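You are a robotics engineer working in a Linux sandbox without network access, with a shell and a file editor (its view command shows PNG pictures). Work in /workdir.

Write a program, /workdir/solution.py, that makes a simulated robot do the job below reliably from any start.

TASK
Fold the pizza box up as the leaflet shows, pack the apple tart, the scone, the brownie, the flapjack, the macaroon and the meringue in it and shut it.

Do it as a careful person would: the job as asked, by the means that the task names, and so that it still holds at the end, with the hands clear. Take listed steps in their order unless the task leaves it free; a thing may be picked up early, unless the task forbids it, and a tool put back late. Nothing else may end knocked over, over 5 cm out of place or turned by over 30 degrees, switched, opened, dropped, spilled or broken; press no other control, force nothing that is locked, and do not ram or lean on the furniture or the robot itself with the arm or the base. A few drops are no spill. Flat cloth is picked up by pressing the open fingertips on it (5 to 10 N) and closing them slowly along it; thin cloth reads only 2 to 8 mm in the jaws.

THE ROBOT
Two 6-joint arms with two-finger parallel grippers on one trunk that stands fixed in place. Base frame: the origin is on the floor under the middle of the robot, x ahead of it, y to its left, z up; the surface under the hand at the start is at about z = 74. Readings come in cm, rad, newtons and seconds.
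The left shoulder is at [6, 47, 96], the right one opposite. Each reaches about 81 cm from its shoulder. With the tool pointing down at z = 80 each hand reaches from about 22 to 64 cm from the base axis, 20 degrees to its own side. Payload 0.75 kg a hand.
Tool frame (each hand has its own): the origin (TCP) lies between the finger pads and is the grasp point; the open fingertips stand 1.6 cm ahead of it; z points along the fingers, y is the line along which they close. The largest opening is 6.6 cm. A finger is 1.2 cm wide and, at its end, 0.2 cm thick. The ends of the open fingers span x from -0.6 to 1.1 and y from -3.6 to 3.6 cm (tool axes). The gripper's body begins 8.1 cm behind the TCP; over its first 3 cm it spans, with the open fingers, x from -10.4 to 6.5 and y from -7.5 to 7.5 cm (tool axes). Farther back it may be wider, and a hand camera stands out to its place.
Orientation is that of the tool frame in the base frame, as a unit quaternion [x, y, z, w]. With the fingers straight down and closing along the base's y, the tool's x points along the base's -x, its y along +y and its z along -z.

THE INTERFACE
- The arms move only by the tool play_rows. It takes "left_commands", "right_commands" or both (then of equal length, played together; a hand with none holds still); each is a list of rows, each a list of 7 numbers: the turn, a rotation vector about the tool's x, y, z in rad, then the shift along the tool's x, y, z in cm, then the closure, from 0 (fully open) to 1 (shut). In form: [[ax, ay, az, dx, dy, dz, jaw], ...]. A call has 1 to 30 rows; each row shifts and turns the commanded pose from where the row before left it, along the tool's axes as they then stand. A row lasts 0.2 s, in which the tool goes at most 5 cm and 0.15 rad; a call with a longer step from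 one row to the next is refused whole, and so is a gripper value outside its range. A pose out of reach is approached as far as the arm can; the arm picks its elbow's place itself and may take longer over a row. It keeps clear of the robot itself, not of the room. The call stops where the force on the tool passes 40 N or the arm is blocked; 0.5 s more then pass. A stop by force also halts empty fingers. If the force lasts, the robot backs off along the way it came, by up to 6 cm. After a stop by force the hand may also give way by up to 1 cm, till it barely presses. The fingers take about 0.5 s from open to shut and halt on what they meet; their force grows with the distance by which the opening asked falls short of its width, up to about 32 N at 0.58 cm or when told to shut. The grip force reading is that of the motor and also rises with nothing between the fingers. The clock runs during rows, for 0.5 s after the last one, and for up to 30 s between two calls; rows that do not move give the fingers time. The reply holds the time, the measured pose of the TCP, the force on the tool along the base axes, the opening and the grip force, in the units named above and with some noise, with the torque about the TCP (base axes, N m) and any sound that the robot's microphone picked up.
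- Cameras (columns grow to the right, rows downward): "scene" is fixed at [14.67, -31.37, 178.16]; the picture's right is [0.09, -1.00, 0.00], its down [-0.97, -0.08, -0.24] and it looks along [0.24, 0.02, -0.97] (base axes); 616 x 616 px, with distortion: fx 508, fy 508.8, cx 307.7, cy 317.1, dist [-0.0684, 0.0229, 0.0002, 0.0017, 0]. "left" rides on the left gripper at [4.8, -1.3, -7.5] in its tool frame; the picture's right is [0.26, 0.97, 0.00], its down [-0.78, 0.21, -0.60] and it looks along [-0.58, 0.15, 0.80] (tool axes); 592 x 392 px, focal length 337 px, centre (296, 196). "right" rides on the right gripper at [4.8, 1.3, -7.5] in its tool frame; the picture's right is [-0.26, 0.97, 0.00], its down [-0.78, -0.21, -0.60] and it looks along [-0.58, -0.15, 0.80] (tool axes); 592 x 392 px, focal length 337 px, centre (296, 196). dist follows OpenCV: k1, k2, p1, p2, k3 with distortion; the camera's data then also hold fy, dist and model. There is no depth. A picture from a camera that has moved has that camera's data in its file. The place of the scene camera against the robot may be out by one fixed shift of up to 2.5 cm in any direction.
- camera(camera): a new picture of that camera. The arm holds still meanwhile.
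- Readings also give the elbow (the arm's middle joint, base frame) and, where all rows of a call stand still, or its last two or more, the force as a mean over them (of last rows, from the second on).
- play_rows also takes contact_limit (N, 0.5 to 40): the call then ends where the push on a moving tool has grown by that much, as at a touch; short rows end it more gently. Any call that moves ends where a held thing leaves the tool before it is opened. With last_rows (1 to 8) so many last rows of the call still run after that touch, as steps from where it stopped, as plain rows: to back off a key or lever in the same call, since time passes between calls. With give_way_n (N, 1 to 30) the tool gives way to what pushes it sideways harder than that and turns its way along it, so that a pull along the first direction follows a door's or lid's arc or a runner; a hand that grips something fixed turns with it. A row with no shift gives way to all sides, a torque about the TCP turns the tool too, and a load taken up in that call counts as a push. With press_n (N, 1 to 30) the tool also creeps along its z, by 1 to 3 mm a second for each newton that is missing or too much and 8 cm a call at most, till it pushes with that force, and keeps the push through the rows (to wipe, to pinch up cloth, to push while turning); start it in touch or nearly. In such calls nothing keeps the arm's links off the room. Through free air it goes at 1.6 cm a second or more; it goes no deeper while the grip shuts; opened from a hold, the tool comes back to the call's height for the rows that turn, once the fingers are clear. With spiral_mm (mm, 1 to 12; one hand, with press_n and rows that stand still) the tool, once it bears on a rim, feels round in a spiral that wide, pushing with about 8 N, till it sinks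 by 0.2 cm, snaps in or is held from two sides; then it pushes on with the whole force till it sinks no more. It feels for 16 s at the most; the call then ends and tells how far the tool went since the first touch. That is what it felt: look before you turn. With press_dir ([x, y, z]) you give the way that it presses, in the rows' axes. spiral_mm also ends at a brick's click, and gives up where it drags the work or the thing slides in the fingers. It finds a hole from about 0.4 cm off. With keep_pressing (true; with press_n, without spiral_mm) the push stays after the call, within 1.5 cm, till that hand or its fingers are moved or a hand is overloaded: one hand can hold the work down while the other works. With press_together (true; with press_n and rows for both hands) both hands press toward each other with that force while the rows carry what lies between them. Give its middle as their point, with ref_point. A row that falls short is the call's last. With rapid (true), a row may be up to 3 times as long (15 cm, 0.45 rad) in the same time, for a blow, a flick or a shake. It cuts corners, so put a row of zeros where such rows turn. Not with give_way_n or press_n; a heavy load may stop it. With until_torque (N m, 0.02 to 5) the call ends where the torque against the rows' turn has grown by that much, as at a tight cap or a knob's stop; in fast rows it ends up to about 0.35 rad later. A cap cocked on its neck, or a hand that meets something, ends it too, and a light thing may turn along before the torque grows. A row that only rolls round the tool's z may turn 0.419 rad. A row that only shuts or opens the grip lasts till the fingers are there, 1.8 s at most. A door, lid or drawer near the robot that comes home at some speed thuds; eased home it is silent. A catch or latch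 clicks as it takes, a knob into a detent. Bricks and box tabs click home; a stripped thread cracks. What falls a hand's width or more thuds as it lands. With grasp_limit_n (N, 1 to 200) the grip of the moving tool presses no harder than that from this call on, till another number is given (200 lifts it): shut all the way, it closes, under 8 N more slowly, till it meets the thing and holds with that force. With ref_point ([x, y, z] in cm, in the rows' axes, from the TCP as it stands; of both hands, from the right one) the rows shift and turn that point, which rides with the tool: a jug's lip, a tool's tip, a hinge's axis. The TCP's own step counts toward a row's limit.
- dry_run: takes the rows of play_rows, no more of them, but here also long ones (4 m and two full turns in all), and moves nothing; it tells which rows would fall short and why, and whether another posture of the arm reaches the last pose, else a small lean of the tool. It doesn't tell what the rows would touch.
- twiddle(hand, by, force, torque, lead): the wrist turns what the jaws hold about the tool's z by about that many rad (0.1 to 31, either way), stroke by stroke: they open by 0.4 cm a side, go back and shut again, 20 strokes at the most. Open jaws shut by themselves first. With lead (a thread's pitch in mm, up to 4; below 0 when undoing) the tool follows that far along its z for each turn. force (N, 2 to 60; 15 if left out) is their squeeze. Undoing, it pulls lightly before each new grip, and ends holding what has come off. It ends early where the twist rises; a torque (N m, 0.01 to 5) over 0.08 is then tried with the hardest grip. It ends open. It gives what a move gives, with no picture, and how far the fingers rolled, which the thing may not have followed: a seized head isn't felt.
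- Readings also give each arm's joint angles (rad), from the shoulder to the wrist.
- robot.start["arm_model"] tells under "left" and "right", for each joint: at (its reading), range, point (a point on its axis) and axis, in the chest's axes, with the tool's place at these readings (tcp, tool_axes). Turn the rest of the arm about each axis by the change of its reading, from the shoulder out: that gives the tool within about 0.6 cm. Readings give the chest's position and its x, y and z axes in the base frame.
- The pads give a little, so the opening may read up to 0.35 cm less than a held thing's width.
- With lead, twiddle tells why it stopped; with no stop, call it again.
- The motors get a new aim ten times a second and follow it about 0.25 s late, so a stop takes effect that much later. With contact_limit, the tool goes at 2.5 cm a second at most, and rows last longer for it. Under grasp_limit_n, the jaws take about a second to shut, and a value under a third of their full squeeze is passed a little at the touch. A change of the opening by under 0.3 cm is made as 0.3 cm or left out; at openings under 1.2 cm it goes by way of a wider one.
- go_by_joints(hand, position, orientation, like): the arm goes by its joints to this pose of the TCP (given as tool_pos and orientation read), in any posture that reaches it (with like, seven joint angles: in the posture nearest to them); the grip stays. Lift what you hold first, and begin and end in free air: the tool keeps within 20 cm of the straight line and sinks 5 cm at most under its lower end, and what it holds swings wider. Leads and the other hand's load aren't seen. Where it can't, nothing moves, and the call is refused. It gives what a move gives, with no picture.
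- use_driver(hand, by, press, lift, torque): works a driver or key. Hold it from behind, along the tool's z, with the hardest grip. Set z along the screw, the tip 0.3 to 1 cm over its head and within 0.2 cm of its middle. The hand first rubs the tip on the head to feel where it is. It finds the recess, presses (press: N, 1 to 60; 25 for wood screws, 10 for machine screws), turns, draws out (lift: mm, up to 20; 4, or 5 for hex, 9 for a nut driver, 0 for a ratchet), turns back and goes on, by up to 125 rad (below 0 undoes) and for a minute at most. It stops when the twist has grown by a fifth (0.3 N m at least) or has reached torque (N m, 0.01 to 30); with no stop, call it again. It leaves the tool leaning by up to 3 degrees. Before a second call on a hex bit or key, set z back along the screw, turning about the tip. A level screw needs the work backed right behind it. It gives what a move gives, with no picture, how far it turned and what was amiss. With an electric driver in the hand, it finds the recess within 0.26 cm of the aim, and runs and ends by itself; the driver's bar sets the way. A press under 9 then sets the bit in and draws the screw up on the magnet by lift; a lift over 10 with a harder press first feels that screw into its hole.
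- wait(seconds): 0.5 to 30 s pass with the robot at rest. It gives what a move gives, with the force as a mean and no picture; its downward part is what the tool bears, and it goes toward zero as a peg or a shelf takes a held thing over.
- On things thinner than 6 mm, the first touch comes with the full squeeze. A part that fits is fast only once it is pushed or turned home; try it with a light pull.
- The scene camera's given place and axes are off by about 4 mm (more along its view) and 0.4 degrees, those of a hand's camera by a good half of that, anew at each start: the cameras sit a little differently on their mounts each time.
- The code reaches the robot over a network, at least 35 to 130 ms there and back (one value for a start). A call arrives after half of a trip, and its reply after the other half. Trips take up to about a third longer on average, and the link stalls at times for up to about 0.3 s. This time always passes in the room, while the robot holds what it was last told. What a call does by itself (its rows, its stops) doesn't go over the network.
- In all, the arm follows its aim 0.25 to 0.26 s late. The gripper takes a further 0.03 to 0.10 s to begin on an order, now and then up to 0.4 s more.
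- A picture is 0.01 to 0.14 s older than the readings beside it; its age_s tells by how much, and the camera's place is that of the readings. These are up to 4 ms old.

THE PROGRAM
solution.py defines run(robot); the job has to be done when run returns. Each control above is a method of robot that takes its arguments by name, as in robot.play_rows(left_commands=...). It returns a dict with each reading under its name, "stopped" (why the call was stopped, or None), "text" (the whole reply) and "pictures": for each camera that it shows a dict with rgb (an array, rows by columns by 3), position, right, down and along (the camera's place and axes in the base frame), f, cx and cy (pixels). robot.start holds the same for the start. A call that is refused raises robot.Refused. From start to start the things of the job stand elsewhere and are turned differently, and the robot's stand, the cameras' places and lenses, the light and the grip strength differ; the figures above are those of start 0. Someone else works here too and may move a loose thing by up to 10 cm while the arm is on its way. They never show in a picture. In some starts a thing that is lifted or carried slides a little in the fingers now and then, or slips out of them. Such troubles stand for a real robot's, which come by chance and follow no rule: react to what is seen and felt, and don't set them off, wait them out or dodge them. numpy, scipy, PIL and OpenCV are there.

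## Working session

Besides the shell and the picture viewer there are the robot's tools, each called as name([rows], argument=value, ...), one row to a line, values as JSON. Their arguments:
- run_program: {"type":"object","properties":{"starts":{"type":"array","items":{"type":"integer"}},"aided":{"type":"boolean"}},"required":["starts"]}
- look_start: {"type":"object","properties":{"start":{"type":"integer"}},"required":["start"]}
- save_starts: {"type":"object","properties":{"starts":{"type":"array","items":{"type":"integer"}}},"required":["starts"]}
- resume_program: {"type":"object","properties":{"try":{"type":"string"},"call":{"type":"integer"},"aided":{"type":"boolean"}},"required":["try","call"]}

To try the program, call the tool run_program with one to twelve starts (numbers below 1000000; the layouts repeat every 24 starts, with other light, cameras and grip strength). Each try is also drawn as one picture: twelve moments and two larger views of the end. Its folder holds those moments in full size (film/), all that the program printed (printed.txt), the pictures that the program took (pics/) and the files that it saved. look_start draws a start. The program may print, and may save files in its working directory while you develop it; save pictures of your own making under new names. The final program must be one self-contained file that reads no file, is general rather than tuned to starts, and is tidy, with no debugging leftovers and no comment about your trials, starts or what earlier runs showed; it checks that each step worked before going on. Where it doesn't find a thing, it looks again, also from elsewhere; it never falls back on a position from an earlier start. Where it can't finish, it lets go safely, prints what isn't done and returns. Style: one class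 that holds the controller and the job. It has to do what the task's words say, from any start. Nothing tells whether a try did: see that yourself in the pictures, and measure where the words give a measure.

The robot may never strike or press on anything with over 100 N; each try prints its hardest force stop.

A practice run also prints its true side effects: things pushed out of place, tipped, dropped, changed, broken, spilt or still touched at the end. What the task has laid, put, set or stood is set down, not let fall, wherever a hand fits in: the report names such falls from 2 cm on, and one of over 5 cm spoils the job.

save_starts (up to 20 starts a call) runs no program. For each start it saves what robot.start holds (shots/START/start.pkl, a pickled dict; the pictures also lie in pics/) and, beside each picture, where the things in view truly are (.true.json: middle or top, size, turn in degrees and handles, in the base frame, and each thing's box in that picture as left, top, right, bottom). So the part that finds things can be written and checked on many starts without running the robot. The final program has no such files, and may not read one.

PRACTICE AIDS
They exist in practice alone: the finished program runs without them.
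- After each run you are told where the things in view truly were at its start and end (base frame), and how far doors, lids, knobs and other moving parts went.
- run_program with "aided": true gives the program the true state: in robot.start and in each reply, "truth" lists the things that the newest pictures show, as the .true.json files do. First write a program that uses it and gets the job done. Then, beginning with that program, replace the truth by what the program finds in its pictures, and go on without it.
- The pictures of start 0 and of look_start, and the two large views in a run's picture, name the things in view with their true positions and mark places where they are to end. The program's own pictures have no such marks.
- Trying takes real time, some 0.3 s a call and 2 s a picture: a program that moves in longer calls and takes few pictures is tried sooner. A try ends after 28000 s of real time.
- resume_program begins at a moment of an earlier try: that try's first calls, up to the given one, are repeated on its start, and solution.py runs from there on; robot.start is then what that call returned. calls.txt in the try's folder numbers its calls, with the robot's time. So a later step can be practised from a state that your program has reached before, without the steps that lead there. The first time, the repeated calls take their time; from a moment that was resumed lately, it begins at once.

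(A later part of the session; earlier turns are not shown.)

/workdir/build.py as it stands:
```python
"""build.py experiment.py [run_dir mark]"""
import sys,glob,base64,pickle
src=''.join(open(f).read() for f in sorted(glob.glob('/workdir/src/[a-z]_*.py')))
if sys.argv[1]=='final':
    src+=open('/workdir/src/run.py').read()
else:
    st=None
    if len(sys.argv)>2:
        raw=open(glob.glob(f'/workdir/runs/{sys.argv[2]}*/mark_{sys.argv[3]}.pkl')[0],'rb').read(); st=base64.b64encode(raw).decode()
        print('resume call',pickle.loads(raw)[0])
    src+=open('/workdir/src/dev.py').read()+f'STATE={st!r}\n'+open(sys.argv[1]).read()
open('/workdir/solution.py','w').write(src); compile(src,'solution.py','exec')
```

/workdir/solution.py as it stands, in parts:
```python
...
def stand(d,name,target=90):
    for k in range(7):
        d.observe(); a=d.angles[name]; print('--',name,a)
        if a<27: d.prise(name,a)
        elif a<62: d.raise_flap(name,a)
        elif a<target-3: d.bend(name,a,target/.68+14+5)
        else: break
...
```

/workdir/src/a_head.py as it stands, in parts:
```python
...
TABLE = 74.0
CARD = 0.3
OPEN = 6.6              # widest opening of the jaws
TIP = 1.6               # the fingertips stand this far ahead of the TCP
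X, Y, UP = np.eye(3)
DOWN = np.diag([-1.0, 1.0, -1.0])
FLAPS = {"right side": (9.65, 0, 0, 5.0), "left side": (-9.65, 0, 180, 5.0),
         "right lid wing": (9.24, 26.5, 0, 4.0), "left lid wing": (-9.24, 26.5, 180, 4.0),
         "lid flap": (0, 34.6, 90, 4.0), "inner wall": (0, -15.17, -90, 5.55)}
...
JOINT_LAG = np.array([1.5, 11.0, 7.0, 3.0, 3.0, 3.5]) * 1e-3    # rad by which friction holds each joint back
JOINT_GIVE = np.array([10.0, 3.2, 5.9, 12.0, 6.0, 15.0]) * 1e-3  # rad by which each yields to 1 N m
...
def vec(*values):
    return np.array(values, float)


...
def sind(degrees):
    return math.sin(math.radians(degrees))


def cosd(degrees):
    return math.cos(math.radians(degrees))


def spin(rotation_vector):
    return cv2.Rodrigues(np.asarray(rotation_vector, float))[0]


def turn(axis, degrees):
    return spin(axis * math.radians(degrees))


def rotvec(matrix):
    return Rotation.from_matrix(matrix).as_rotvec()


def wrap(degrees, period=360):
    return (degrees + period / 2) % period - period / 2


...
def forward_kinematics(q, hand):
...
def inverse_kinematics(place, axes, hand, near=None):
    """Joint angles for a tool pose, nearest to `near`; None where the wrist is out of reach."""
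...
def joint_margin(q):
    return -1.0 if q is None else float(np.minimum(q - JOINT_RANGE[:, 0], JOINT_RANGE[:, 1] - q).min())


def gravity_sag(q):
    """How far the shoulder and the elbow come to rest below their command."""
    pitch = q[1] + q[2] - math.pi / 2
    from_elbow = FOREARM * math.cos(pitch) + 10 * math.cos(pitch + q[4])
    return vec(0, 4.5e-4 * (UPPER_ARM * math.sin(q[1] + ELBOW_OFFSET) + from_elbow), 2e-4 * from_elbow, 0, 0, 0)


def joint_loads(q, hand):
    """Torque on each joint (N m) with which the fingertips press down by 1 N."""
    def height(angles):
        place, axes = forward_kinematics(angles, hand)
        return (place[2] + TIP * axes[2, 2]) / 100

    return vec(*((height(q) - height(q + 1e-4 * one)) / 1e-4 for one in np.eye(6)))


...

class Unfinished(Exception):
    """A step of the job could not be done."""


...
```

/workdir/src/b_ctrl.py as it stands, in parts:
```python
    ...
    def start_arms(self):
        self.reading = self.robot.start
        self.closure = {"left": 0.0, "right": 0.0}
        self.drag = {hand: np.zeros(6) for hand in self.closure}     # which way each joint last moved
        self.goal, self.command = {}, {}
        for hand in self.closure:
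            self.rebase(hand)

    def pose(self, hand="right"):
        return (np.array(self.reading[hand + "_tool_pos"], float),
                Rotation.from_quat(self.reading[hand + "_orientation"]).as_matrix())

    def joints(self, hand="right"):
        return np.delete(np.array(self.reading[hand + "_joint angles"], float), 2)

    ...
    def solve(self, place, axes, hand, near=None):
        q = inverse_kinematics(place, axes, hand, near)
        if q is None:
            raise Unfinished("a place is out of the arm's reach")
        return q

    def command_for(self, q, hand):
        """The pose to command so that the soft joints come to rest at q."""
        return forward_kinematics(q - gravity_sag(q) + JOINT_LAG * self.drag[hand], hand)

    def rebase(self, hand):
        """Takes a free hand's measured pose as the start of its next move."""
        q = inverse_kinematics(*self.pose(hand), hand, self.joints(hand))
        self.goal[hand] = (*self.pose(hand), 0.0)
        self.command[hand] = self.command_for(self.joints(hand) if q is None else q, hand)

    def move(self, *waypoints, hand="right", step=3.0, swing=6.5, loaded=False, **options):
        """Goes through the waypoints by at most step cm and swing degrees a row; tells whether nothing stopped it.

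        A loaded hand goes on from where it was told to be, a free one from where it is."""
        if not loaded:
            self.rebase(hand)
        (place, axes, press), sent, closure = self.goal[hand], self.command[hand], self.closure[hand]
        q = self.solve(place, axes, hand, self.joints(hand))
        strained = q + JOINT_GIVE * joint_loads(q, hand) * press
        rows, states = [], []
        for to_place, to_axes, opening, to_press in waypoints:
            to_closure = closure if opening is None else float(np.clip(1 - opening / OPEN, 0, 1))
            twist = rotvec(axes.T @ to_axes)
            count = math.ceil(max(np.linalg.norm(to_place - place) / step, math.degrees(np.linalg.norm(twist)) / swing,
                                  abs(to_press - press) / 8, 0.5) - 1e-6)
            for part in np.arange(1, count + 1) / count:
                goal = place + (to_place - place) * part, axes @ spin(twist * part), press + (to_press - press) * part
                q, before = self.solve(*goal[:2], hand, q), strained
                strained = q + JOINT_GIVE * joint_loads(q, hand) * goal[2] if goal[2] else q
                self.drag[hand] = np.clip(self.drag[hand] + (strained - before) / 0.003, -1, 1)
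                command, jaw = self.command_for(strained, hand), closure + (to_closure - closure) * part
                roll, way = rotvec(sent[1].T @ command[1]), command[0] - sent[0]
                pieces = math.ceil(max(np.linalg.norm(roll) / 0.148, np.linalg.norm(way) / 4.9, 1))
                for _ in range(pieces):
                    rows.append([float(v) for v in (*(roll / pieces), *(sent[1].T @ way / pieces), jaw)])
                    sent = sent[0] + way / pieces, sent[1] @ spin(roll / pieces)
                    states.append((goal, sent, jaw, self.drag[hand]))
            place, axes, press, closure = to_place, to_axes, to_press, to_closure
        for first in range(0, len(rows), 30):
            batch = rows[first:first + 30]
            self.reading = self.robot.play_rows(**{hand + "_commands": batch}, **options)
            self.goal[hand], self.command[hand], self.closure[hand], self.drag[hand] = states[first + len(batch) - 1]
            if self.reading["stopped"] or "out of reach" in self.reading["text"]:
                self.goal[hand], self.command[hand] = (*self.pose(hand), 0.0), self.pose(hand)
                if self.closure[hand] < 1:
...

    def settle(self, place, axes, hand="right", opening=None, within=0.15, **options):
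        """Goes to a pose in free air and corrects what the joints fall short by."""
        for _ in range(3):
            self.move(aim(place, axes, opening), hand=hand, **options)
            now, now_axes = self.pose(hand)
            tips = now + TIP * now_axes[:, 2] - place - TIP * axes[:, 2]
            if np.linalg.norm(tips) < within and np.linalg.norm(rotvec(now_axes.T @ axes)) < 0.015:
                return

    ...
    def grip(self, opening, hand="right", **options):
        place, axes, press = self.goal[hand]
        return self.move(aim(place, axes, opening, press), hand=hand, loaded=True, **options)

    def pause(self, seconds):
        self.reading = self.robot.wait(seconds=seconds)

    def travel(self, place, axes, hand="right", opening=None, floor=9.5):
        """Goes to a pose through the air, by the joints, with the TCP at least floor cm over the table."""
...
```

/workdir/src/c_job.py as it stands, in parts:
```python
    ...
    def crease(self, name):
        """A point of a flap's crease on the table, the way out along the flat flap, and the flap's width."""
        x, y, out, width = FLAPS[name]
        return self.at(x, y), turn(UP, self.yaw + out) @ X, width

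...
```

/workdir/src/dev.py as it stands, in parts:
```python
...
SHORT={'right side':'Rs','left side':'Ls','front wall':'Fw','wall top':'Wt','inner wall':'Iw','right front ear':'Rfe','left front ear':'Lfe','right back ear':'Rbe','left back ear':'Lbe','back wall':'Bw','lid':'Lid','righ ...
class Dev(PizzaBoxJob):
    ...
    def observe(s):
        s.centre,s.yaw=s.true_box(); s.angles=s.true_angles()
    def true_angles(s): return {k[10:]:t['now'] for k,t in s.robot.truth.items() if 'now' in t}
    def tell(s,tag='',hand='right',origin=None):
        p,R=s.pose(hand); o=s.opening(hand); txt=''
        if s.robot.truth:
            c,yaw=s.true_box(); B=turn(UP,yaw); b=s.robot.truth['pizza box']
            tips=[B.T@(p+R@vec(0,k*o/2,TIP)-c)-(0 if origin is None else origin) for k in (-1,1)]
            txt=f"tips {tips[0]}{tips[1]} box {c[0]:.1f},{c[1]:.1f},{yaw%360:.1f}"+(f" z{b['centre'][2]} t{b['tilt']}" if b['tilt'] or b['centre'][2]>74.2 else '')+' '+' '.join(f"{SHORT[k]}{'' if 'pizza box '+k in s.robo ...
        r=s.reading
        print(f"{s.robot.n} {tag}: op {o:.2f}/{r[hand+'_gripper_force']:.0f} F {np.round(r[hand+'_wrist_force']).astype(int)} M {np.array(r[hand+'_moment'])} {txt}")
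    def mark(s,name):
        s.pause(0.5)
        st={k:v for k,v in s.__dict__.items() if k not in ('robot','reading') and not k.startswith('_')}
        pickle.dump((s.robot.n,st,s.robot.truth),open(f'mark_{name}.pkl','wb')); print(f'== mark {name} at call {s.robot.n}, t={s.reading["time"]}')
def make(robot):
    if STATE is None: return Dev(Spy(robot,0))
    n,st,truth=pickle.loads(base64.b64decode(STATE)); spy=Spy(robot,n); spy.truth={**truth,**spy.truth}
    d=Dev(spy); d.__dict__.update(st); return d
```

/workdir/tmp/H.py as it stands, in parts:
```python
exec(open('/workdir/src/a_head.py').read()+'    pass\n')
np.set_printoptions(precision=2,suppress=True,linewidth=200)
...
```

```bash
cd /workdir; cut -c1-170 runs/019_start9/printed.txt | head -42
```

```text
6 slid: op 2.04/0 F [-1  1 -2] M [ 0.   -0.12  0.04] tips [5.04 7.06 3.22][5.1  5.02 3.22] box 47.6,-37.3,178.8 
9 slid: op 2.04/0 F [-1  0 -2] M [ 0.02 -0.1  -0.02] tips [2.85 4.49 2.96][2.86 2.45 2.96] box 45.6,-39.7,180.0 
12 slid: op 2.04/0 F [ 0  0 -2] M [ 0.01 -0.09  0.  ] tips [1.82 3.13 3.22][1.79 1.09 3.2 ] box 44.4,-40.9,181.2 
== mark slid at call 13, t=31.3
-- right side 0.0
16 above: op 6.61/0 F [ 3 -1 -3] M [ 0.02 -0.1  -0.03] tips [-0.75 -0.03  1.03][5.85 0.04 0.67] box 44.4,-40.9,181.2 
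17 down: op 6.55/0 F [-2 -1 17] M [-0.07 -0.42  0.02] tips [-0.51  0.01  0.36][6.03 0.05 0.06] box 44.4,-40.9,181.0 
18 near: op 5.85/0 F [ 0  1 24] M [-0.04 -0.69 -0.02] tips [-0.45  0.04  0.35][5.39 0.07 0.08] box 44.3,-40.9,180.9 
19 pinch: op 5.38/13 F [-1 -2 26] M [-0.13 -0.6   0.02] tips [-0.43 -0.06  0.33][ 4.94 -0.06  0.08] box 44.3,-40.9,181.2 
20 rolled: op 3.44/0 F [ 2  0 10] M [ 0.06 -0.08  0.  ] tips [-0.18 -0.33  0.29][ 3.04 -0.32  1.49] box 44.1,-40.9,181.4 Rs=6
21 held: op 0.00/7 F [0 0 1] M [ 0.    0.   -0.02] tips [ 1.49 -0.18  0.58][ 1.49 -0.18  0.58] box 43.8,-40.9,181.4 Rs=6
22 off: op 6.55/0 F [ 3  1 -2] M [ 0.01  0.09 -0.07] tips [ 0.33 -0.04  5.23][6.85 0.51 5.23] box 45.6,-41.7,176.1 Rs=5
-- right side 4.8
24 above: op 6.55/0 F [0 0 2] M [-0.04  0.07  0.  ] tips [-0.62 -0.01  1.31][ 5.93 -0.04  1.31] box 45.6,-41.7,176.1 Rs=5
25 down: op 6.50/0 F [-2  0 17] M [-0.12 -0.5  -0.04] tips [-0.69 -0.01  0.32][ 5.81 -0.02  0.32] box 45.6,-41.7,176.1 Rs=5
26 near: op 5.82/0 F [-1  0 28] M [-0.17 -0.64  0.04] tips [-0.61 -0.01  0.32][ 5.21 -0.02  0.32] box 45.6,-41.7,176.1 Rs=5
27 pinch: op 5.54/12 F [ 0  0 25] M [-0.18 -0.59  0.  ] tips [-0.64 -0.03  0.32][ 4.9  -0.03  0.3 ] box 45.5,-41.7,176.1 Rs=5
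28 rolled: op 2.13/0 F [-4  0  2] M [ 0.03 -0.09  0.  ] tips [ 0.44 -0.1   0.39][ 1.93 -0.09  1.91] box 45.5,-41.8,176.1 Rs=11
29 held: op 0.00/25 F [-2 -1  0] M [ 0.   -0.04 -0.02] tips [ 1.12 -0.02  1.09][ 1.12 -0.02  1.09] box 45.5,-41.8,176.1 Rs=11
30 off: op 6.52/0 F [ 3  2 -2] M [-0.01  0.1  -0.02] tips [-0.06  0.1   5.41][6.46 0.14 5.37] box 46.4,-41.8,175.5 Rs=10
-- right side 10.0
33 above: op 6.52/0 F [2 1 1] M [-0.04  0.08  0.04] tips [-0.75  0.1   1.77][5.77 0.09 1.77] box 46.4,-41.8,175.5 Rs=10
34 down: op 6.47/0 F [-2  0 15] M [-0.01 -0.29  0.  ] tips [-0.6   0.17  0.35][5.87 0.18 0.35] box 46.4,-41.8,175.5 Rs=10
35 near: op 5.77/0 F [-1  0 30] M [-0.06 -0.74  0.01] tips [-0.58  0.14  0.3 ][5.19 0.11 0.28] box 46.3,-41.8,175.7 Rs=10
36 pinch: op 5.43/12 F [ 0  0 22] M [ 0.06 -0.66  0.07] tips [-0.53  0.16  0.33][4.9  0.14 0.31] box 46.3,-41.8,175.5 Rs=10
  [37] STOP stopped in row 9 (right hand): the force on the tool passed its limit at 40 N (the readings are from after the stop); the commanded pose is now the me
37 rolled: op 4.96/0 F [1 0 2] M [-0.01  0.08  0.  ] tips [ 0.07 -0.08  0.33][ 4.44 -0.06  2.67] box 46.5,-41.8,175.5 Rs=14
38 held: op 4.65/0 F [1 1 1] M [0.02 0.11 0.01] tips [ 0.16 -0.06  0.38][ 4.27 -0.04  2.55] box 46.5,-41.8,175.5 Rs=14
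39 off: op 6.50/0 F [ 3  0 -2] M [-0.01  0.06 -0.01] tips [-0.97  0.09  5.75][5.53 0.07 5.64] box 46.5,-41.8,175.5 Rs=14
-- right side 13.7
41 above: op 6.50/0 F [-3 -1  1] M [-0.02  0.06  0.01] tips [-0.64  0.02  2.14][5.86 0.   2.16] box 46.5,-41.8,175.5 Rs=14
42 down: op 6.47/0 F [-1 -2 13] M [-0.06 -0.27 -0.06] tips [-0.79 -0.04  0.33][ 5.68 -0.07  0.31] box 46.5,-41.8,175.5 Rs=14
43 near: op 5.77/0 F [ 2  0 25] M [-0.17 -0.63 -0.04] tips [-0.74 -0.02  0.3 ][ 5.03 -0.08  0.3 ] box 46.5,-41.8,175.8 Rs=14
44 pinch: op 5.52/13 F [ 1  0 20] M [-0.04 -0.6  -0.01] tips [-0.69 -0.03  0.3 ][ 4.83 -0.09  0.3 ] box 46.4,-41.8,175.8 Rs=14
  [45] STOP stopped in row 9 (right hand): the force on the tool passed its limit at 40 N (the readings are from after the stop); the commanded pose is now the me
45 rolled: op 5.46/0 F [-1  0 10] M [-0.04  0.03  0.02] tips [ 0.03 -0.25  0.28][ 4.73 -0.23  3.07] box 46.8,-41.9,175.5 Rs=17
46 held: op 4.59/0 F [1 0 0] M [0.01 0.12 0.01] tips [ 0.22 -0.28  0.37][ 4.19 -0.27  2.66] box 46.8,-41.9,175.5 Rs=17
47 off: op 6.41/0 F [ 3  1 -1] M [ 0.02  0.05 -0.04] tips [-0.87 -0.06  5.49][ 5.54 -0.07  5.3 ] box 46.8,-41.9,175.5 Rs=17
-- right side 17.3
51 above: op 6.41/0 F [-2 -1  0] M [ 0.02 -0.08 -0.03] tips [-0.68 -0.02  2.48][ 5.73 -0.02  2.48] box 46.8,-41.9,175.5 Rs=17
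52 down: op 6.36/0 F [-3 -1 10] M [ 0.   -0.11  0.01] tips [-0.58  0.12  0.33][5.78 0.12 0.39] box 46.8,-41.9,175.5 Rs=17
53 near: op 5.60/0 F [-2 -1 29] M [-0.1  -0.7   0.01] tips [-0.57  0.1   0.32][5.03 0.09 0.38] box 46.7,-41.9,175.5 Rs=17
```

View /workdir/runs/019_start9/film.png

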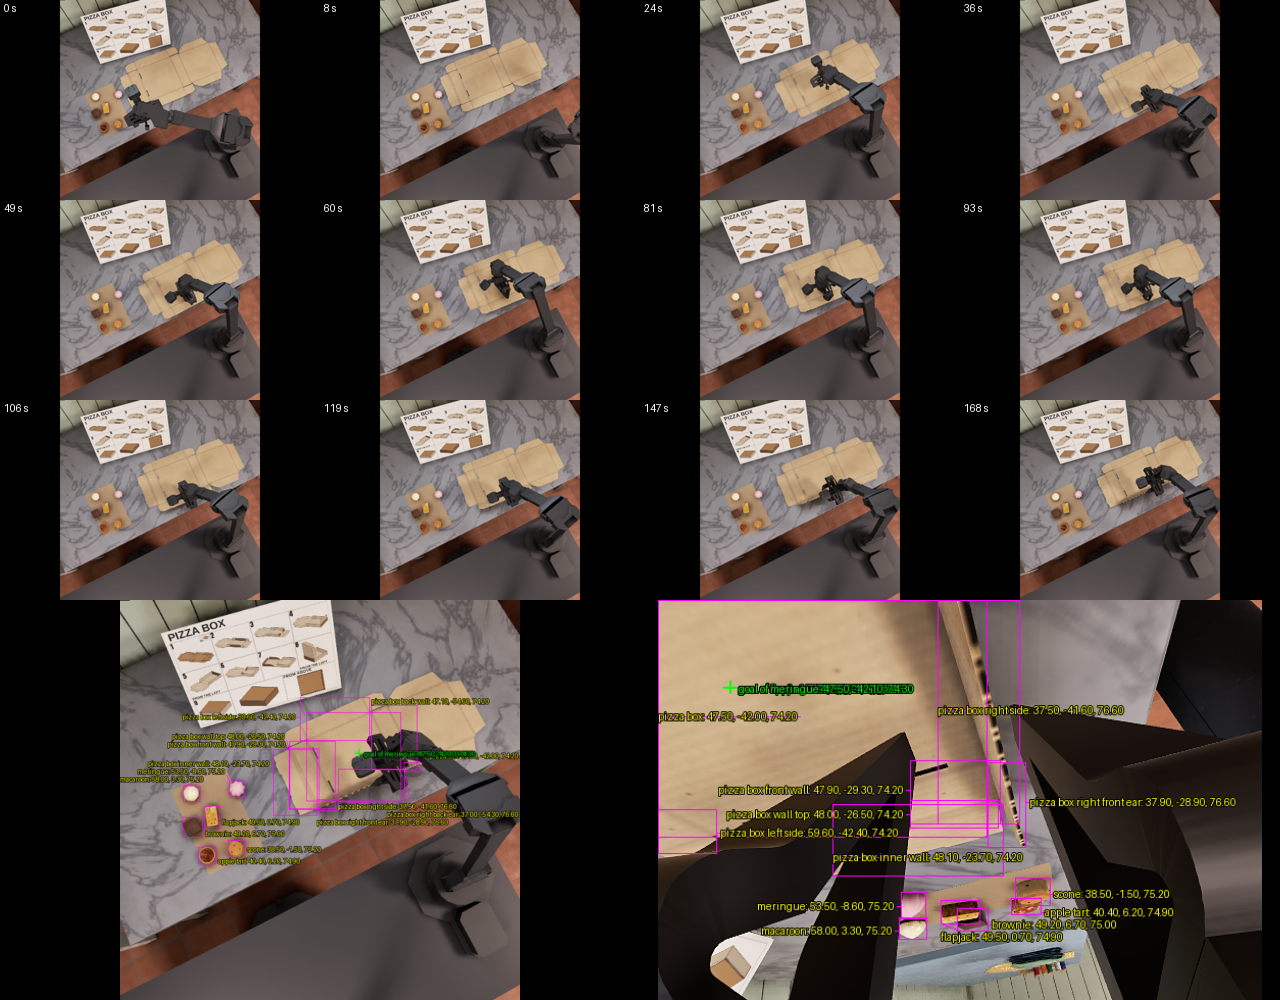

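```bash
cd /workdir; python3 - <<'EOF'
s=open('src/a_head.py').read()
a=s.index('def joint_loads'); b=s.index('class Unfinished')
s=s[:a]+'''def joint_strain(q, hand, push):
    """How far the joints yield when the fingertips push with this force (N)."""
    def work(angles):
        place, axes = forward_kinematics(angles, hand)
        return (place + TIP * axes[:, 2]) @ push / 100

    if not push.any():
        return np.zeros(6)
    return JOINT_GIVE * vec(*((work(q + 1e-4 * one) - work(q)) / 1e-4 for one in np.eye(6)))


def aim(place, axes, opening=None, push=0.0):
    """A waypoint: the pose of the TCP, the opening (None keeps it) and the fingertips' push (a number: downward)."""
    return place, axes, opening, -UP * push if np.isscalar(push) else push


'''+s[b:]
open('src/a_head.py','w').write(s)
s=open('src/b_ctrl.py').read()
a=s.index('    def rebase'); b=s.index('    def settle')
s=s[:a]+'''    def rebase(self, hand):
        """Takes a free hand's measured pose as the start of its next move."""
        q = self.joints(hand)
        exact = inverse_kinematics(*self.pose(hand), hand, q)
        q = q if exact is None else exact
        told = inverse_kinematics(*self.command[hand], hand, q) if hand in self.command else None
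        if told is not None:
            stood = np.abs(q - self.was[hand]) < 0.006
            self.drag[hand] = np.where(stood, np.clip((told + gravity_sag(q) - q) / JOINT_LAG, -1, 1), self.drag[hand])
        self.goal[hand] = (*self.pose(hand), np.zeros(3))
        self.command[hand] = self.command_for(q, hand)

    def move(self, *waypoints, hand="right", step=3.0, swing=6.5, loaded=False, **options):
        """Goes through the waypoints by at most step cm and swing degrees a row; tells whether nothing stopped it.

        A loaded hand goes on from where it was told to be, a free one from where it is."""
        if not loaded:
            self.rebase(hand)
        (place, axes, push), sent, closure = self.goal[hand], self.command[hand], self.closure[hand]
        self.was[hand] = self.joints(hand)
        q = self.solve(place, axes, hand, self.was[hand])
        strained = q + joint_strain(q, hand, push)
        rows, states = [], []
        for to_place, to_axes, opening, to_push in waypoints:
            to_closure = closure if opening is None else float(np.clip(1 - opening / OPEN, 0, 1))
            twist = rotvec(axes.T @ to_axes)
            count = math.ceil(max(np.linalg.norm(to_place - place) / step, math.degrees(np.linalg.norm(twist)) / swing,
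                                  np.linalg.norm(to_push - push) / 8, 0.5) - 1e-6)
            for part in np.arange(1, count + 1) / count:
                goal = place + (to_place - place) * part, axes @ spin(twist * part), push + (to_push - push) * part
                q, before = self.solve(*goal[:2], hand, q), strained
                strained = q + joint_strain(q, hand, goal[2])
                self.drag[hand] = np.clip(self.drag[hand] + (strained - before) / 0.003, -1, 1)
                command, jaw = self.command_for(strained, hand), closure + (to_closure - closure) * part
                roll, way = rotvec(sent[1].T @ command[1]), command[0] - sent[0]
                pieces = math.ceil(max(np.linalg.norm(roll) / 0.148, np.linalg.norm(way) / 4.9, 1))
                for _ in range(pieces):
                    rows.append([float(v) for v in (*(roll / pieces), *(sent[1].T @ way / pieces), jaw)])
                    sent = sent[0] + way / pieces, sent[1] @ spin(roll / pieces)
                    states.append((goal, sent, jaw, self.drag[hand]))
            place, axes, push, closure = to_place, to_axes, to_push, to_closure
        for first in range(0, len(rows), 30):
            batch = rows[first:first + 30]
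            self.reading = self.robot.play_rows(**{hand + "_commands": batch}, **options)
            self.goal[hand], self.command[hand], self.closure[hand], self.drag[hand] = states[first + len(batch) - 1]
            if self.reading["stopped"] or "out of reach" in self.reading["text"]:
                self.goal[hand], self.command[hand] = (*self.pose(hand), np.zeros(3)), self.pose(hand)
                self.drag[hand] = np.clip(gravity_sag(self.joints(hand)) / JOINT_LAG, -1, 1)
                if self.closure[hand] < 1:
                    self.closure[hand] = float(np.clip(1 - self.opening(hand) / OPEN, 0, 1))
                return False
        return True

'''+s[b:]
s=s.replace("self.goal, self.command = {}, {}","self.goal, self.command, self.was = {}, {}, {hand: self.joints(hand) for hand in self.closure}")
s=s.replace('''        place, axes, press = self.goal[hand]
        return self.move(aim(place, axes, opening, press), hand=hand, loaded=True, **options)''','''        place, axes, push = self.goal[hand]
        return self.move(aim(place, axes, opening, push), hand=hand, loaded=True, **options)''')
open('src/b_ctrl.py','w').write(s)
EOF
cat > tmp/e.py <<'EOF'
def run(robot):
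    d=make(robot); d.robot.n=70; d.closure['right']=1; d.observe(); name='right side'
    hinge,out,width=d.crease(name); axis=np.cross(out,UP); hinge=hinge+UP*.15
    p,R=d.pose(); d.rebase('right')
    for fold in (100,115,125,132,139,146):
        T=turn(axis,fold-78); d.move(aim(hinge+T@(p-hinge),T@R),loaded=True,swing=4); d.tell(f'{fold}',origin=vec(9.65,0,0))
        q=d.joints(); print('   q',q,'err',(q-inverse_kinematics(*d.command['right'],'right',q))*1e3)
    d.robot.camera(camera='right'); d.robot.camera(camera='scene'); print(d.reading['text'])
EOF
python3 build.py tmp/e.py
```

```text
(no output)
```

resume_program(try="runs/019_start9", call=70, aided=true)

```text
start 9: the program ran to its end; ended at 157 s after 8 calls; force stops 2, the hardest at 40 N; side effects: bake box right side is still touched; picture: runs/020_start9/film.png
truly, at the start (base frame, cm): pizza box middle [51.5, -33.4, 74.1], turned 176.0 degrees; apple tart middle [40.4, 6.2, 74.9], turned -104.0 degrees; pizza box inside top [51.5, -33.5, 74.3], turned 176.0 degrees; scone middle [38.5, -1.5, 75.2], turned -29.0 degrees; brownie middle [49.2, 6.7, 75.0], turned -88.0 degrees; flapjack middle [49.5, 0.7, 74.9], turned -17.0 degrees; macaroon middle [58.0, 3.3, 75.2], turned -73.0 degrees; meringue middle [53.5, -8.6, 75.2], turned -98.0 degrees; folded green t-shirt middle [45.6, 86.1, 77.0], turned -89.0 degrees; folded blue t-shirt middle [46.1, 86.6, 75.0], turned -91.0 degrees; pizza box right front ear middle [40.2, -19.8, 74.1], turned to -0.0 degrees (shut 90.0, open 0.0); pizza box right side middle [39.4, -32.6, 74.1], turned to 0.0 degrees (shut 90.0, open 0.0); pizza box wall top middle [52.6, -17.9, 74.1], turned to -0.0 degrees (shut 90.0, open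 0.0); pizza box inner wall middle [52.7, -15.1, 74.1], turned to 0.0 degrees (shut 90.0, open 0.0); pizza box front wall middle [52.4, -20.7, 74.1], turned to -0.0 degrees (shut 90.0, open 0.0); pizza box right back ear middle [38.6, -45.2, 74.1], turned to 0.0 degrees (shut 90.0, open 0.0)
truly, at the end (base frame, cm): pizza box middle [48.1, -42.2, 74.2], turned 179.0 degrees; apple tart middle [40.4, 6.2, 74.9], turned -104.0 degrees; pizza box inside top [48.1, -42.3, 74.3], turned 179.0 degrees; scone middle [38.5, -1.5, 75.2], turned -29.0 degrees; brownie middle [49.2, 6.7, 75.0], turned -88.0 degrees; flapjack middle [49.5, 0.7, 74.9], turned -17.0 degrees; macaroon middle [58.0, 3.3, 75.2], turned -73.0 degrees; meringue middle [53.5, -8.6, 75.2], turned -98.0 degrees; pizza box right side middle [40.4, -42.0, 75.8], turned to 140.0 degrees (shut 90.0, open 0.0); pizza box right back ear middle [39.9, -54.6, 76.0], turned to -6.8 degrees (shut 90.0, open 0.0); pizza box right front ear middle [40.4, -29.3, 76.0], turned to -6.8 degrees (shut 90.0, open 0.0); pizza box back wall middle [47.9, -54.8, 74.2], turned to -0.1 degrees (shut 90.0, open 0.0); pizza box front wall middle [48.4, -29.5, 74.2], turned to 0.4 degrees (shut 90.0, open 0.0); pizza box wall top middle [48.4, -26.6, 74.2], turned to -0.0 degrees (shut 90.0, open 0.0); pizza box left side middle [60.3, -42.4, 74.2], turned to 1.1 degrees (shut 90.0, open 0.0); pizza box inner wall middle [48.5, -23.9, 74.2], turned to 0.0 degrees (shut 90.0, open 0.0)
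truly, parts that move: pizza box right front ear turns from 90 (shut) to 0 (open) degrees: -0 at the start, -6.8 to 0.2 on the way, -6.8 at the end; pizza box right side turns from 90 (shut) to 0 (open) degrees: 0 at the start, 0 to 140 on the way, 140 at the end; pizza box wall top turns from 90 (shut) to 0 (open) degrees: -0 at the start, -0 to -0 on the way, -0 at the end; pizza box inner wall turns from 90 (shut) to 0 (open) degrees: 0 at the start, 0 to 0 on the way, 0 at the end; pizza box front wall turns from 90 (shut) to 0 (open) degrees: -0 at the start, -0 to 0.9 on the way, 0.4 at the end; pizza box right back ear turns from 90 (shut) to 0 (open) degrees: 0 at the start, -6.8 to 0.5 on the way, -6.8 at the end; pizza box right lid wing turns from 90 (shut) to 0 (open) degrees: 0 at the start, 0 to 0.3 on the way, 0.3 at the end; pizza box lid flap turns from 90 (shut) to 0 (open) degrees: 0 at the start, 0 to 0 on the way, 0 at the end
71 100: op 0.20/32 F [-2  0  1] M [ 0.07 -0.19 -0.05] tips [-0.78 -0.49  3.15][-0.58 -0.49  3.18] box 47.9,-41.9,178.1 z74.3 t1 Rs=99
   q [-0.08  0.42  2.08  0.55  0.87 -1.96] err [  1.78  -4.49   9.3    1.26 -11.23 -14.33]
72 115: op 0.20/32 F [-3  0  3] M [ 0.29 -0.18 -0.05] tips [-1.46 -0.67  2.86][-1.28 -0.68  2.94] box 47.9,-42.0,178.6 z74.3 t1 Rs=114
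   q [-0.08  0.58  1.85  0.44  1.17 -1.77] err [  0.37  -5.24  13.49   3.2  -13.77 -20.08]
73 125: op 0.20/33 F [-4  1  1] M [ 0.17 -0.24 -0.04] tips [-1.84 -0.69  2.55][-1.67 -0.7   2.66] box 47.9,-42.1,178.7 z74.3 t1 Rs=124
   q [-0.08  0.71  1.68  0.41  1.36 -1.67] err [  0.24  -2.06  12.14   1.63 -12.84 -20.65]
74 132: op 0.20/32 F [-3  1  1] M [ 0.21 -0.2  -0.02] tips [-2.08 -0.74  2.3 ][-1.92 -0.74  2.43] box 47.9,-42.1,178.8 z74.3 t1 Rs=130
   q [-0.08  0.8   1.56  0.4   1.5  -1.61] err [ -0.95  -2.56   9.86  -1.02 -12.34 -24.79]
75 139: op 0.20/32 F [-6  0  3] M [ 0.21 -0.34 -0.06] tips [-2.27 -0.76  2.06][-2.14 -0.77  2.21] box 47.9,-42.2,179.1 z74.2 t1 Rs=136 Rfe=-2
   q [-0.07  0.89  1.45  0.39  1.63 -1.56] err [  0.07  -3.34  12.67  -4.33 -11.33 -29.61]
76 146: op 0.25/32 F [-6  2  4] M [ 0.04 -0.49  0.14] tips [-2.3  -0.75  1.82][-2.16 -0.75  2.02] box 48.1,-42.2,179.0 Rs=140 Rbe=-5 Rfe=-6
   q [-0.07  0.98  1.33  0.4   1.77 -1.52] err [  1.28  -3.91  10.55 -10.64 -11.73 -47.51]
time: 156.6
left_tool_pos: [35.79, 67.36, 96.79]
left_orientation: [-0.001, 1.0, -0.006, -0.012]
left_wrist_force: [-0.5, -0.1, 0.5]
left_moment: [0.0, 0.03, 0.0]
left_opening: 6.61
left_gripper_force: 0.1
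left_joint angles: [-0.597, 0.066, 0.0, 1.801, -0.005, 1.302, -0.595]
left_elbow: [12.61, 51.49, 125.5]
right_tool_pos: [41.87, -41.98, 76.78]
right_orientation: [-0.538, 0.692, 0.45, -0.172]
right_wrist_force: [-6.2, 1.5, 4.1]
right_moment: [0.04, -0.49, 0.14]
right_opening: 0.25
right_gripper_force: 32.0
right_joint angles: [-0.073, 0.983, 0.0, 1.326, 0.4, 1.766, -1.517]
right_elbow: [34.21, -49.09, 107.7]
right joints allow a turn about the tool's z of: [4.538, -1.571]
chest position: [0.0, -0.01, 95.98]
chest axes: [[1.0, 0.0, 0.0001], [0.0, 1.0, 0.0], [-0.0001, 0.0, 1.0]]
stops so far: 2, the hardest at 40 N
```

```bash
cd /workdir; cat > src/c_job.py <<'EOF'

    def __init__(self, robot):
        self.robot = robot
        self.start_arms()

    # ---------------------------------------------------------------- folding

    def at(self, x, y, z=0.0):
        return self.centre + turn(UP, self.yaw) @ vec(x, y, z)

    def crease(self, name):
        """A point of a flap's crease on the table, the way out along the flat flap, and the flap's width."""
        x, y, out, width = FLAPS[name]
        self.origin = vec(x, y, 0)
        return self.at(x, y), turn(UP, self.yaw + out) @ X, width

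    def stance(self, hinge, out, least, most):
        """The hand's axes across a crease that keep the joints off their limits while it rolls from least to most.

        Also tells which finger is the outer one, how far the tip's corner hangs down and how far the roll can go."""
        axis, best = np.cross(out, UP), None
        for lean in (0, 8, -8, 16, -16, 24, -24):
            for outer in (1, -1):
                axes = turn(out, lean) @ np.column_stack([np.cross(UP, outer * out), outer * out, -UP])
                q, worst, reached = None, 0.25, least
                for roll in np.linspace(least, most, 16):
                    rolled = turn(axis, roll) @ axes
                    q = inverse_kinematics(hinge + 2 * rolled[:, 1] * outer - 0.5 * rolled[:, 2], rolled, "right", q)
                    if joint_margin(q) < 0.08:
                        break
                    worst, reached = min(worst, joint_margin(q), abs(q[4]) - 0.08), roll
                score = reached / 50 + worst - abs(lean) * 1e-3
                if best is None or score > best[0]:
                    best = score, axes, outer, 0.6 * abs(sind(lean)), reached
        return best[1:]

    def finger_aim(self, tip, axes, finger, opening, push=0.0, closing=None):
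        """The waypoint that puts one fingertip (or with 0 their middle) at tip."""
        return aim(tip - axes @ vec(0, finger * opening / 2, TIP), axes, opening if closing is None else closing, push)

    def persist(self, *waypoints, **options):
        """A loaded move that goes on where it is cut short only because the card has shifted in the jaws."""
        if self.move(*waypoints, loaded=True, **options):
            return True
        if "left the tool" not in (self.reading["stopped"] or ""):
            return False
        place, axes = self.pose()
        gaps = [np.linalg.norm(w[0] - place) + 5 * np.linalg.norm(rotvec(axes.T @ w[1])) for w in waypoints]
        return self.move(*waypoints[int(np.argmin(gaps)):], loaded=True, **options)

    def straddle(self, name, angle, inset, most):
        """Stands one fingertip inside a crease and the other beyond the flap's edge.

        Returns a function that gives waypoints about the inner tip, the roll at which the tips stand,
        the opening that meets the edge and the roll that the arm can reach."""
        hinge, out, width = self.crease(name)
        axes, outer, heel, most = self.stance(hinge, out, -3, most)
        axis, edge = np.cross(out, UP), width * cosd(angle) + CARD / 2 * sind(angle)
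        inset = min(inset, OPEN - 0.45 - edge)
        reach = inset + edge

        def anchored(roll, opening, press=0.0, height=0.0, closing=None, slide=0.0, brace=0.0):
            rolled = turn(axis, roll)
            tip = hinge - out * (inset - slide) + UP * (CARD + height) + rolled @ UP * heel
            return self.finger_aim(tip, rolled @ axes, -outer, opening, -UP * press - out * brace, closing)

        level, wide = (-3.0 if angle < 14 else 0.0), min(OPEN, reach + 1.0)
        above = anchored(level, wide, height=width * sind(angle) + 0.6)
        self.travel(above[0] + UP, above[1], opening=wide)
        self.settle(*above[:2], within=0.12)
        self.move(anchored(level, wide, height=0.4), anchored(level, wide, press=5), step=0.8)
        self.tell('down')
        return anchored, level, reach, most

    def prise(self, name, angle):
        """Lifts a flat or low flap by pinching its edge and rolling the hand, which leaves it standing higher."""
        anchored, level, reach, most = self.straddle(name, angle, 1.7, 22 if angle < 3.5 else 52)
        self.move(anchored(level, reach + 0.1, 5), anchored(level, reach + 0.1, 18), loaded=True, step=0.2)
        self.move(anchored(level, reach, 18, closing=reach - 1.2, brace=6), loaded=True, grasp_limit_n=15)
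        self.tell('pinch')
        held = min(self.opening(), reach)
        rolls = np.linspace(level, most, 8 if most < 30 else 14)[1:]
        self.persist(*(anchored(r, held - 0.008 * max(r, 0), 17, closing=reach - 1.2 - r / 40, brace=7) for r in rolls))
        self.tell('rolled')
        if self.reading["right_gripper_force"] > 6:
            self.pause(4)
            self.tell('held')
        place, axes, _ = self.goal["right"]
        self.move(aim(place + 0.6 * UP, axes, self.opening() + 1), loaded=True, grasp_limit_n=200)
        self.move(anchored(most, reach + 0.5, height=3), anchored(0, reach + 0.5, height=5), step=1.5)
        self.tell('off')

    def stand_up(self, name, angle):
        """Closes the jaws on a half-raised flap, which stands it up."""
        anchored, _, reach, most = self.straddle(name, angle, 0.75, 18)
        self.persist(anchored(0, reach, 8), *(anchored(0, w, 8, slide=0.55 * (1 - w / reach)) for w in np.linspace(reach, 0.4, 10)[1:]))
        self.tell('closed')
        self.persist(anchored(0, 0.3, 4, closing=0, slide=0.55), *(anchored(r, 0.3, 3, closing=0, slide=0.55) for r in np.linspace(0, most, 5)[1:]))
        self.tell('rolled')
        self.pause(8)
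        self.tell('held')
        self.move(anchored(0, 0.3, 3, closing=0, slide=0.55), anchored(0, 2, slide=0.3), anchored(0, 3.5, height=0.3), anchored(0, 3.5, height=6), loaded=True)
        self.tell('off')

    def take_flap(self, name, angle, most, along=0.0):
        """Grips a standing flap by its faces. Returns a function that gives waypoints about its crease."""
        hinge, out, width = self.crease(name)
        axis = np.cross(out, UP)
        hinge = hinge + UP * CARD / 2 + turn(UP, self.yaw) @ Y * along
        first = max(angle, 78)
        axes, outer, heel, most = self.stance(hinge, out, first - 90, most - 90)
        grip = 2.1 if angle > 64 else 1.7

        def holding(fold, opening, radius=grip):
            rolled = turn(axis, fold - 90)
            return self.finger_aim(hinge + rolled @ UP * (radius + heel), rolled @ axes, 0, opening)

        off = out * 3.2 * sind(first - angle)
        above, astride = holding(first, 5, width + 1), holding(first, 5)
        self.travel(above[0] + off, above[1], opening=5)
        self.move(aim(astride[0] + off, astride[1]), step=1.5)
        self.tell('astride')
        self.persist(holding(first, 2.5), holding(first, 0), holding(first, 0), grasp_limit_n=200)
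        self.tell('gripped')
        return holding, first, most + 90

    def bend(self, name, angle, to, hold=12):
        """Takes a standing flap by its faces and turns it about its crease."""
        holding, first, to = self.take_flap(name, angle, to)
        self.persist(*(holding(fold, 0) for fold in np.linspace(first, to, 14)[1:]))
        self.tell(f'bent {to}')
        self.pause(hold)
        self.tell('held')
        rest = 0.68 * (to - 14)
        self.persist(*(holding(fold, 0) for fold in np.linspace(to, rest, 12)[1:]))
        self.move(holding(rest, 3), holding(rest, 3), holding(rest, 3, 6.5), loaded=True, step=1.5)
        self.tell('off')

    def carry(self, name, angle, x, y, yaw):
        """Slides the box to a place by one of its standing sides."""
        holding, first, _ = self.take_flap(name, angle, 90, along=4.0)
        place, axes = holding(first, 0)[:2]
        change, goal, way = wrap(yaw - self.yaw), vec(x, y, TABLE), []
        for part in np.linspace(0, 1, 5)[1:]:
            turned = turn(UP, change * part)
            way.append(aim(self.centre + (goal - self.centre) * part + turned @ (place - self.centre), turned @ axes, 0))
        self.persist(*way, step=1.0, swing=2.5)
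        self.tell('carried')
        self.move(aim(*way[-1][:2], 4), aim(*way[-1][:2], 4), aim(way[-1][0] + 5 * UP, way[-1][1], 4), loaded=True, step=1.5)
        self.tell('off')

    def fold_ear(self, name, angle, to, hold=10):
        """Takes an ear by its faces and swings it in about its upright crease."""
        side, end = (1 if "right" in name else -1), (1 if "back" in name else -1)
        self.origin = vec(9.65 * side, 9.82 * end, 0)
        lean = self.angles["right side" if side > 0 else "left side"]
        box = turn(UP, self.yaw)
        up = box @ vec(side * cosd(lean), 0, sind(lean))
        hinge, along = self.at(9.65 * side, 9.82 * end, CARD / 2), box @ Y * end

        def holding(fold, opening, finger, height=2.2):
            reach = turn(up, fold * side * end) @ along
            axes = np.column_stack([finger * reach, np.cross(-up, finger * reach), -up])
            return self.finger_aim(hinge + reach * 3.3 + up * height, axes, 0, opening)

        def margin(finger):
            return min(joint_margin(inverse_kinematics(*holding(f, 0, finger)[:2], "right", near)) for f in folds
                       for near in [inverse_kinematics(*holding((angle + to) / 2, 0, finger)[:2], "right")])

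        folds = np.linspace(angle, to, 24)
        finger = max((1, -1), key=margin)
        print('   finger', finger, margin(1), margin(-1))
        self.travel(*holding(angle, 3, finger, 6)[:2], opening=3)
        self.move(holding(angle, 3, finger), step=1.5)
        self.tell('astride')
        self.grip(0, grasp_limit_n=200)
        self.tell('gripped')
        for chunk in np.array_split(folds[1:], 4):
            self.persist(*(holding(f, 0, finger) for f in chunk))
            self.tell(f'ear {chunk[-1]:.0f}')
        self.pause(hold)
        rest = 0.68 * (to - 14)
        self.persist(*(holding(f, 0, finger) for f in np.linspace(to, rest, 10)[1:]))
        self.tell('back')
        self.move(holding(rest, 2.5, finger), holding(rest, 2.5, finger), holding(rest, 2.5, finger, 6.5), loaded=True, step=1.5)
        self.tell('off')
EOF
python3 - <<'EOF'
s=open('/workdir/src/dev.py').read()
s=s.replace("def tell(s,tag='',hand='right',origin=None):\n","def tell(s,tag='',hand='right'):\n        origin=getattr(s,'origin',None)\n")
s=s.replace("''.join","''.join").replace("""' '.join(f"{SHORT[k]}{'' if 'pizza box '+k in s.robot.fresh else '?'}={v:.0f}" for k,v in s.true_angles().items() if abs(v)>1.5)""","""' '.join(f"{SHORT[k]}={v:.0f}" for k,v in s.true_angles().items() if abs(v)>1.5 and 'pizza box '+k in s.robot.fresh)""")
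s=s.replace("def make(robot):","""def stand(d,name,target=90,most=139):
    for k in range(7):
        d.observe(); a=d.angles.get(name,0); print('--',name,a)
        if a<28: d.prise(name,a)
        elif a<50: d.stand_up(name,a)
        elif a<target-3: d.bend(name,a,most); return
        else: break
def survey(d):
    d.travel(vec(24,-76,104),turn(UP,-60)@DOWN); d.robot.camera(camera='scene')
def make(robot):""")
open('/workdir/src/dev.py','w').write(s)
EOF
cat > tmp/e.py <<'EOF'
def run(robot):
    d=make(robot); survey(d); d.observe()
    order=['right side','left side'] if d.centre[0]>43 else ['left side','right side']
    stand(d,order[0],55); d.observe(); d.carry(order[0],d.angles[order[0]],42.5,-43,180); d.mark('carried')
    stand(d,order[0]); stand(d,order[1]); d.mark('sides')
    d.observe(); d.fold_ear('right front ear',0,140); d.mark('ear')
EOF
python3 build.py tmp/e.py
```

```text
(no output)
```

run_program(starts=[9], aided=true)

```text
start 9: the program ran to its end; ended at 280 s after 128 calls; force stops 0; side effects: none; picture: runs/021_start9/film.png
truly, at the start (base frame, cm): pizza box middle [51.5, -33.4, 74.1], turned 176.0 degrees; apple tart middle [40.4, 6.2, 74.9], turned -104.0 degrees; pizza box inside top [51.5, -33.5, 74.3], turned 176.0 degrees; scone middle [38.5, -1.5, 75.2], turned -29.0 degrees; brownie middle [49.2, 6.7, 75.0], turned -88.0 degrees; flapjack middle [49.5, 0.7, 74.9], turned -17.0 degrees; macaroon middle [58.0, 3.3, 75.2], turned -73.0 degrees; meringue middle [53.5, -8.6, 75.2], turned -98.0 degrees; folded green t-shirt middle [45.6, 86.1, 77.0], turned -89.0 degrees; folded blue t-shirt middle [46.1, 86.6, 75.0], turned -91.0 degrees; pizza box right front ear middle [40.2, -19.8, 74.1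], turned to -0.0 degrees (shut 90.0, open 0.0); pizza box right side middle [39.4, -32.6, 74.1], turned to 0.0 degrees (shut 90.0, open 0.0); pizza box wall top middle [52.6, -17.9, 74.1], turned to -0.0 degrees (shut 90.0, open 0.0); pizza box inner wall middle [52.7, -15.1, 74.1], turned to 0.0 degrees (shut 90.0, open 0.0); pizza box front wall middle [52.4, -20.7, 74.1], turned to -0.0 degrees (shut 90.0, open 0.0); pizza box right back ear middle [38.6, -45.2, 74.1], turned to 0.0 degrees (shut 90.0, open 0.0)
truly, at the end (base frame, cm): pizza box middle [35.2, -43.7, 74.2], turned -166.0 degrees; apple tart middle [40.4, 6.2, 74.9], turned -104.0 degrees; pizza box inside top [35.3, -43.9, 74.3], turned -166.0 degrees; scone middle [38.5, -1.5, 75.2], turned -29.0 degrees; brownie middle [49.2, 6.7, 75.0], turned -88.0 degrees; flapjack middle [49.5, 0.7, 74.9], turned -17.0 degrees; macaroon middle [58.0, 3.3, 75.2], turned -73.0 degrees; meringue middle [53.5, -8.6, 75.2], turned -98.0 degrees; pizza box right front ear middle [21.9, -33.9, 76.5], turned to -1.3 degrees (shut 90.0, open 0.0); pizza box front wall middle [32.2, -31.4, 74.2], turned to 0.2 degrees (shut 90.0, open 0.0); pizza box right side middle [25.0, -46.3, 76.5], turned to 69.0 degrees (shut 90.0, open 0.0); pizza box wall top middle [31.5, -28.7, 74.2], turned to -0.0 degrees (shut 90.0, open 0.0); pizza box inner wall middle [30.9, -26.0, 74.2], turned to 0.0 degrees (shut 90.0, open 0.0); pizza box left front ear middle [42.0, -29.0, 76.6], turned to -1.0 degrees (shut 90.0, open 0.0); pizza box left side middle [44.9, -41.4, 76.6], turned to 82.1 degrees (shut 90.0, open 0.0); pizza box right back ear middle [28.0, -58.5, 76.5], turned to -1.1 degrees (shut 90.0, open 0.0)
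truly, parts that move: pizza box right front ear turns from 90 (shut) to 0 (open) degrees: -0 at the start, -5 to 0.1 on the way, -1.3 at the end; pizza box right side turns from 90 (shut) to 0 (open) degrees: 0 at the start, 0 to 137.9 on the way, 69 at the end; pizza box wall top turns from 90 (shut) to 0 (open) degrees: -0 at the start, -0 to -0 on the way, -0 at the end; pizza box inner wall turns from 90 (shut) to 0 (open) degrees: 0 at the start, 0 to 0 on the way, 0 at the end; pizza box front wall turns from 90 (shut) to 0 (open) degrees: -0 at the start, -0 to 0.2 on the way, 0.2 at the end; pizza box right back ear turns from 90 (shut) to 0 (open) degrees: 0 at the start, -5.2 to 0 on the way, -1.1 at the end; pizza box right lid wing turns from 90 (shut) to 0 (open) degrees: 0 at the start, 0 to 0.1 on the way, 0.1 at the end; pizza box lid flap turns from 90 (shut) to 0 (open) degrees: 0 at the start, 0 to 0 on the way, 0 at the end
42][-0.49  0.12  0.42] box 35.2,-43.9,192.6 Rs=81 Ls=82
106 rolled: op 0.22/32 F [2 0 0] M [-0.25  0.48  0.13] tips [0.06 0.45 0.79][-0.14  0.46  0.86] box 35.5,-43.7,193.3 z74.3 t1 Rs=81 Ls=101
107 held: op 0.20/32 F [3 0 0] M [-0.16  0.27  0.08] tips [0.08 0.45 0.91][-0.11  0.46  0.97] box 35.5,-43.7,193.3 z74.4 t1 Rs=81 Ls=104
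108 off: op 3.56/0 F [ 0  0 -1] M [ 0.02 -0.09 -0.03] tips [0.06 0.39 7.08][-3.5   0.5   7.14] box 35.1,-43.8,192.6 Rs=81 Ls=60
-- left side 60.0
110 astride: op 5.04/0 F [1 0 1] M [0.01 0.1  0.  ] tips [ 0.56 -0.09  2.69][-4.38 -0.07  1.69] box 35.1,-43.8,192.6 Rs=81 Ls=60
111 gripped: op 0.20/32 F [ 4  0 -2] M [-0.14  0.13 -0.01] tips [-0.49 -0.16  2.  ][-0.68 -0.16  1.96] box 35.4,-43.9,193.3 Rs=81 Ls=77
112 bent 139.0: op 0.22/32 F [ 2 -1  5] M [-0.02  0.32  0.36] tips [1.83 0.82 1.14][1.68 0.83 1.31] box 35.6,-43.4,196.6 Rs=81 Ls=137 Lfe=-2 Lbe=-2
113 held: op 0.20/32 F [ 1 -1  3] M [-0.2   0.17  0.11] tips [1.86 0.8  1.11][1.73 0.8  1.26] box 35.5,-43.4,196.6 Rs=81 Ls=138 Lfe=-6 Lbe=-6
115 off: op 2.97/0 F [ 0  1 -2] M [ 0.05 -0.07  0.  ] tips [0.9  0.26 6.98][-2.06  0.34  6.75] box 35.2,-43.7,193.9 Rs=81 Ls=82
== mark sides at call 116, t=244.9
   finger -1 -0.8230874712416365 0.38528538902255605
  [119] !! right hand out of reach, approached as far as the arm can: row 1 (row 1: the arm would meet the robot's body; short by 1.3 cm and 0.0 rad)
119 astride: op 2.97/0 F [0 0 2] M [-0.08  0.11 -0.05] tips [-0.72 -3.25  6.48][ 2.22 -3.23  6.02] box 35.2,-43.7,193.9 Rs=81 Ls=82
120 gripped: op 0.00/25 F [1 1 1] M [-0.01 -0.03  0.01] tips [ 0.79 -3.25  6.21][ 0.79 -3.25  6.21] box 35.2,-43.7,193.9 Rs=81 Ls=82
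121 ear 37: op 0.00/25 F [-2 -2  1] M [ 0.   -0.01 -0.01] tips [-1.25 -2.63  2.45][-1.25 -2.63  2.45] box 35.2,-43.7,193.9 Rs=69 Ls=82
122 ear 73: op 0.00/24 F [ 0 -1  0] M [-0.05  0.08 -0.04] tips [-2.67 -1.04  2.71][-2.67 -1.04  2.71] box 35.2,-43.7,193.9 Rs=69 Ls=82
123 ear 110: op 0.00/26 F [ 2  1 -2] M [-0.01  0.01 -0.04] tips [-2.69  1.02  2.78][-2.69  1.02  2.78] box 35.2,-43.7,193.9 Rs=69 Ls=82
124 ear 140: op 0.00/25 F [ 2  1 -3] M [-0.05 -0.04  0.05] tips [-1.73  2.36  2.7 ][-1.73  2.36  2.7 ] box 35.2,-43.7,193.9 Rs=69 Ls=82
126 back: op 0.00/25 F [-2 -1  1] M [0.02 0.06 0.03] tips [-2.67 -0.21  2.65][-2.67 -0.21  2.65] box 35.2,-43.7,193.9 Rs=69 Ls=82
127 off: op 2.49/0 F [ 0  0 -2] M [ 0.03 -0.05  0.06] tips [-2.13  0.93  7.01][-1.94 -1.55  6.99] box 35.2,-43.7,193.9 Rs=69 Ls=82
== mark ear at call 128, t=280.3
```

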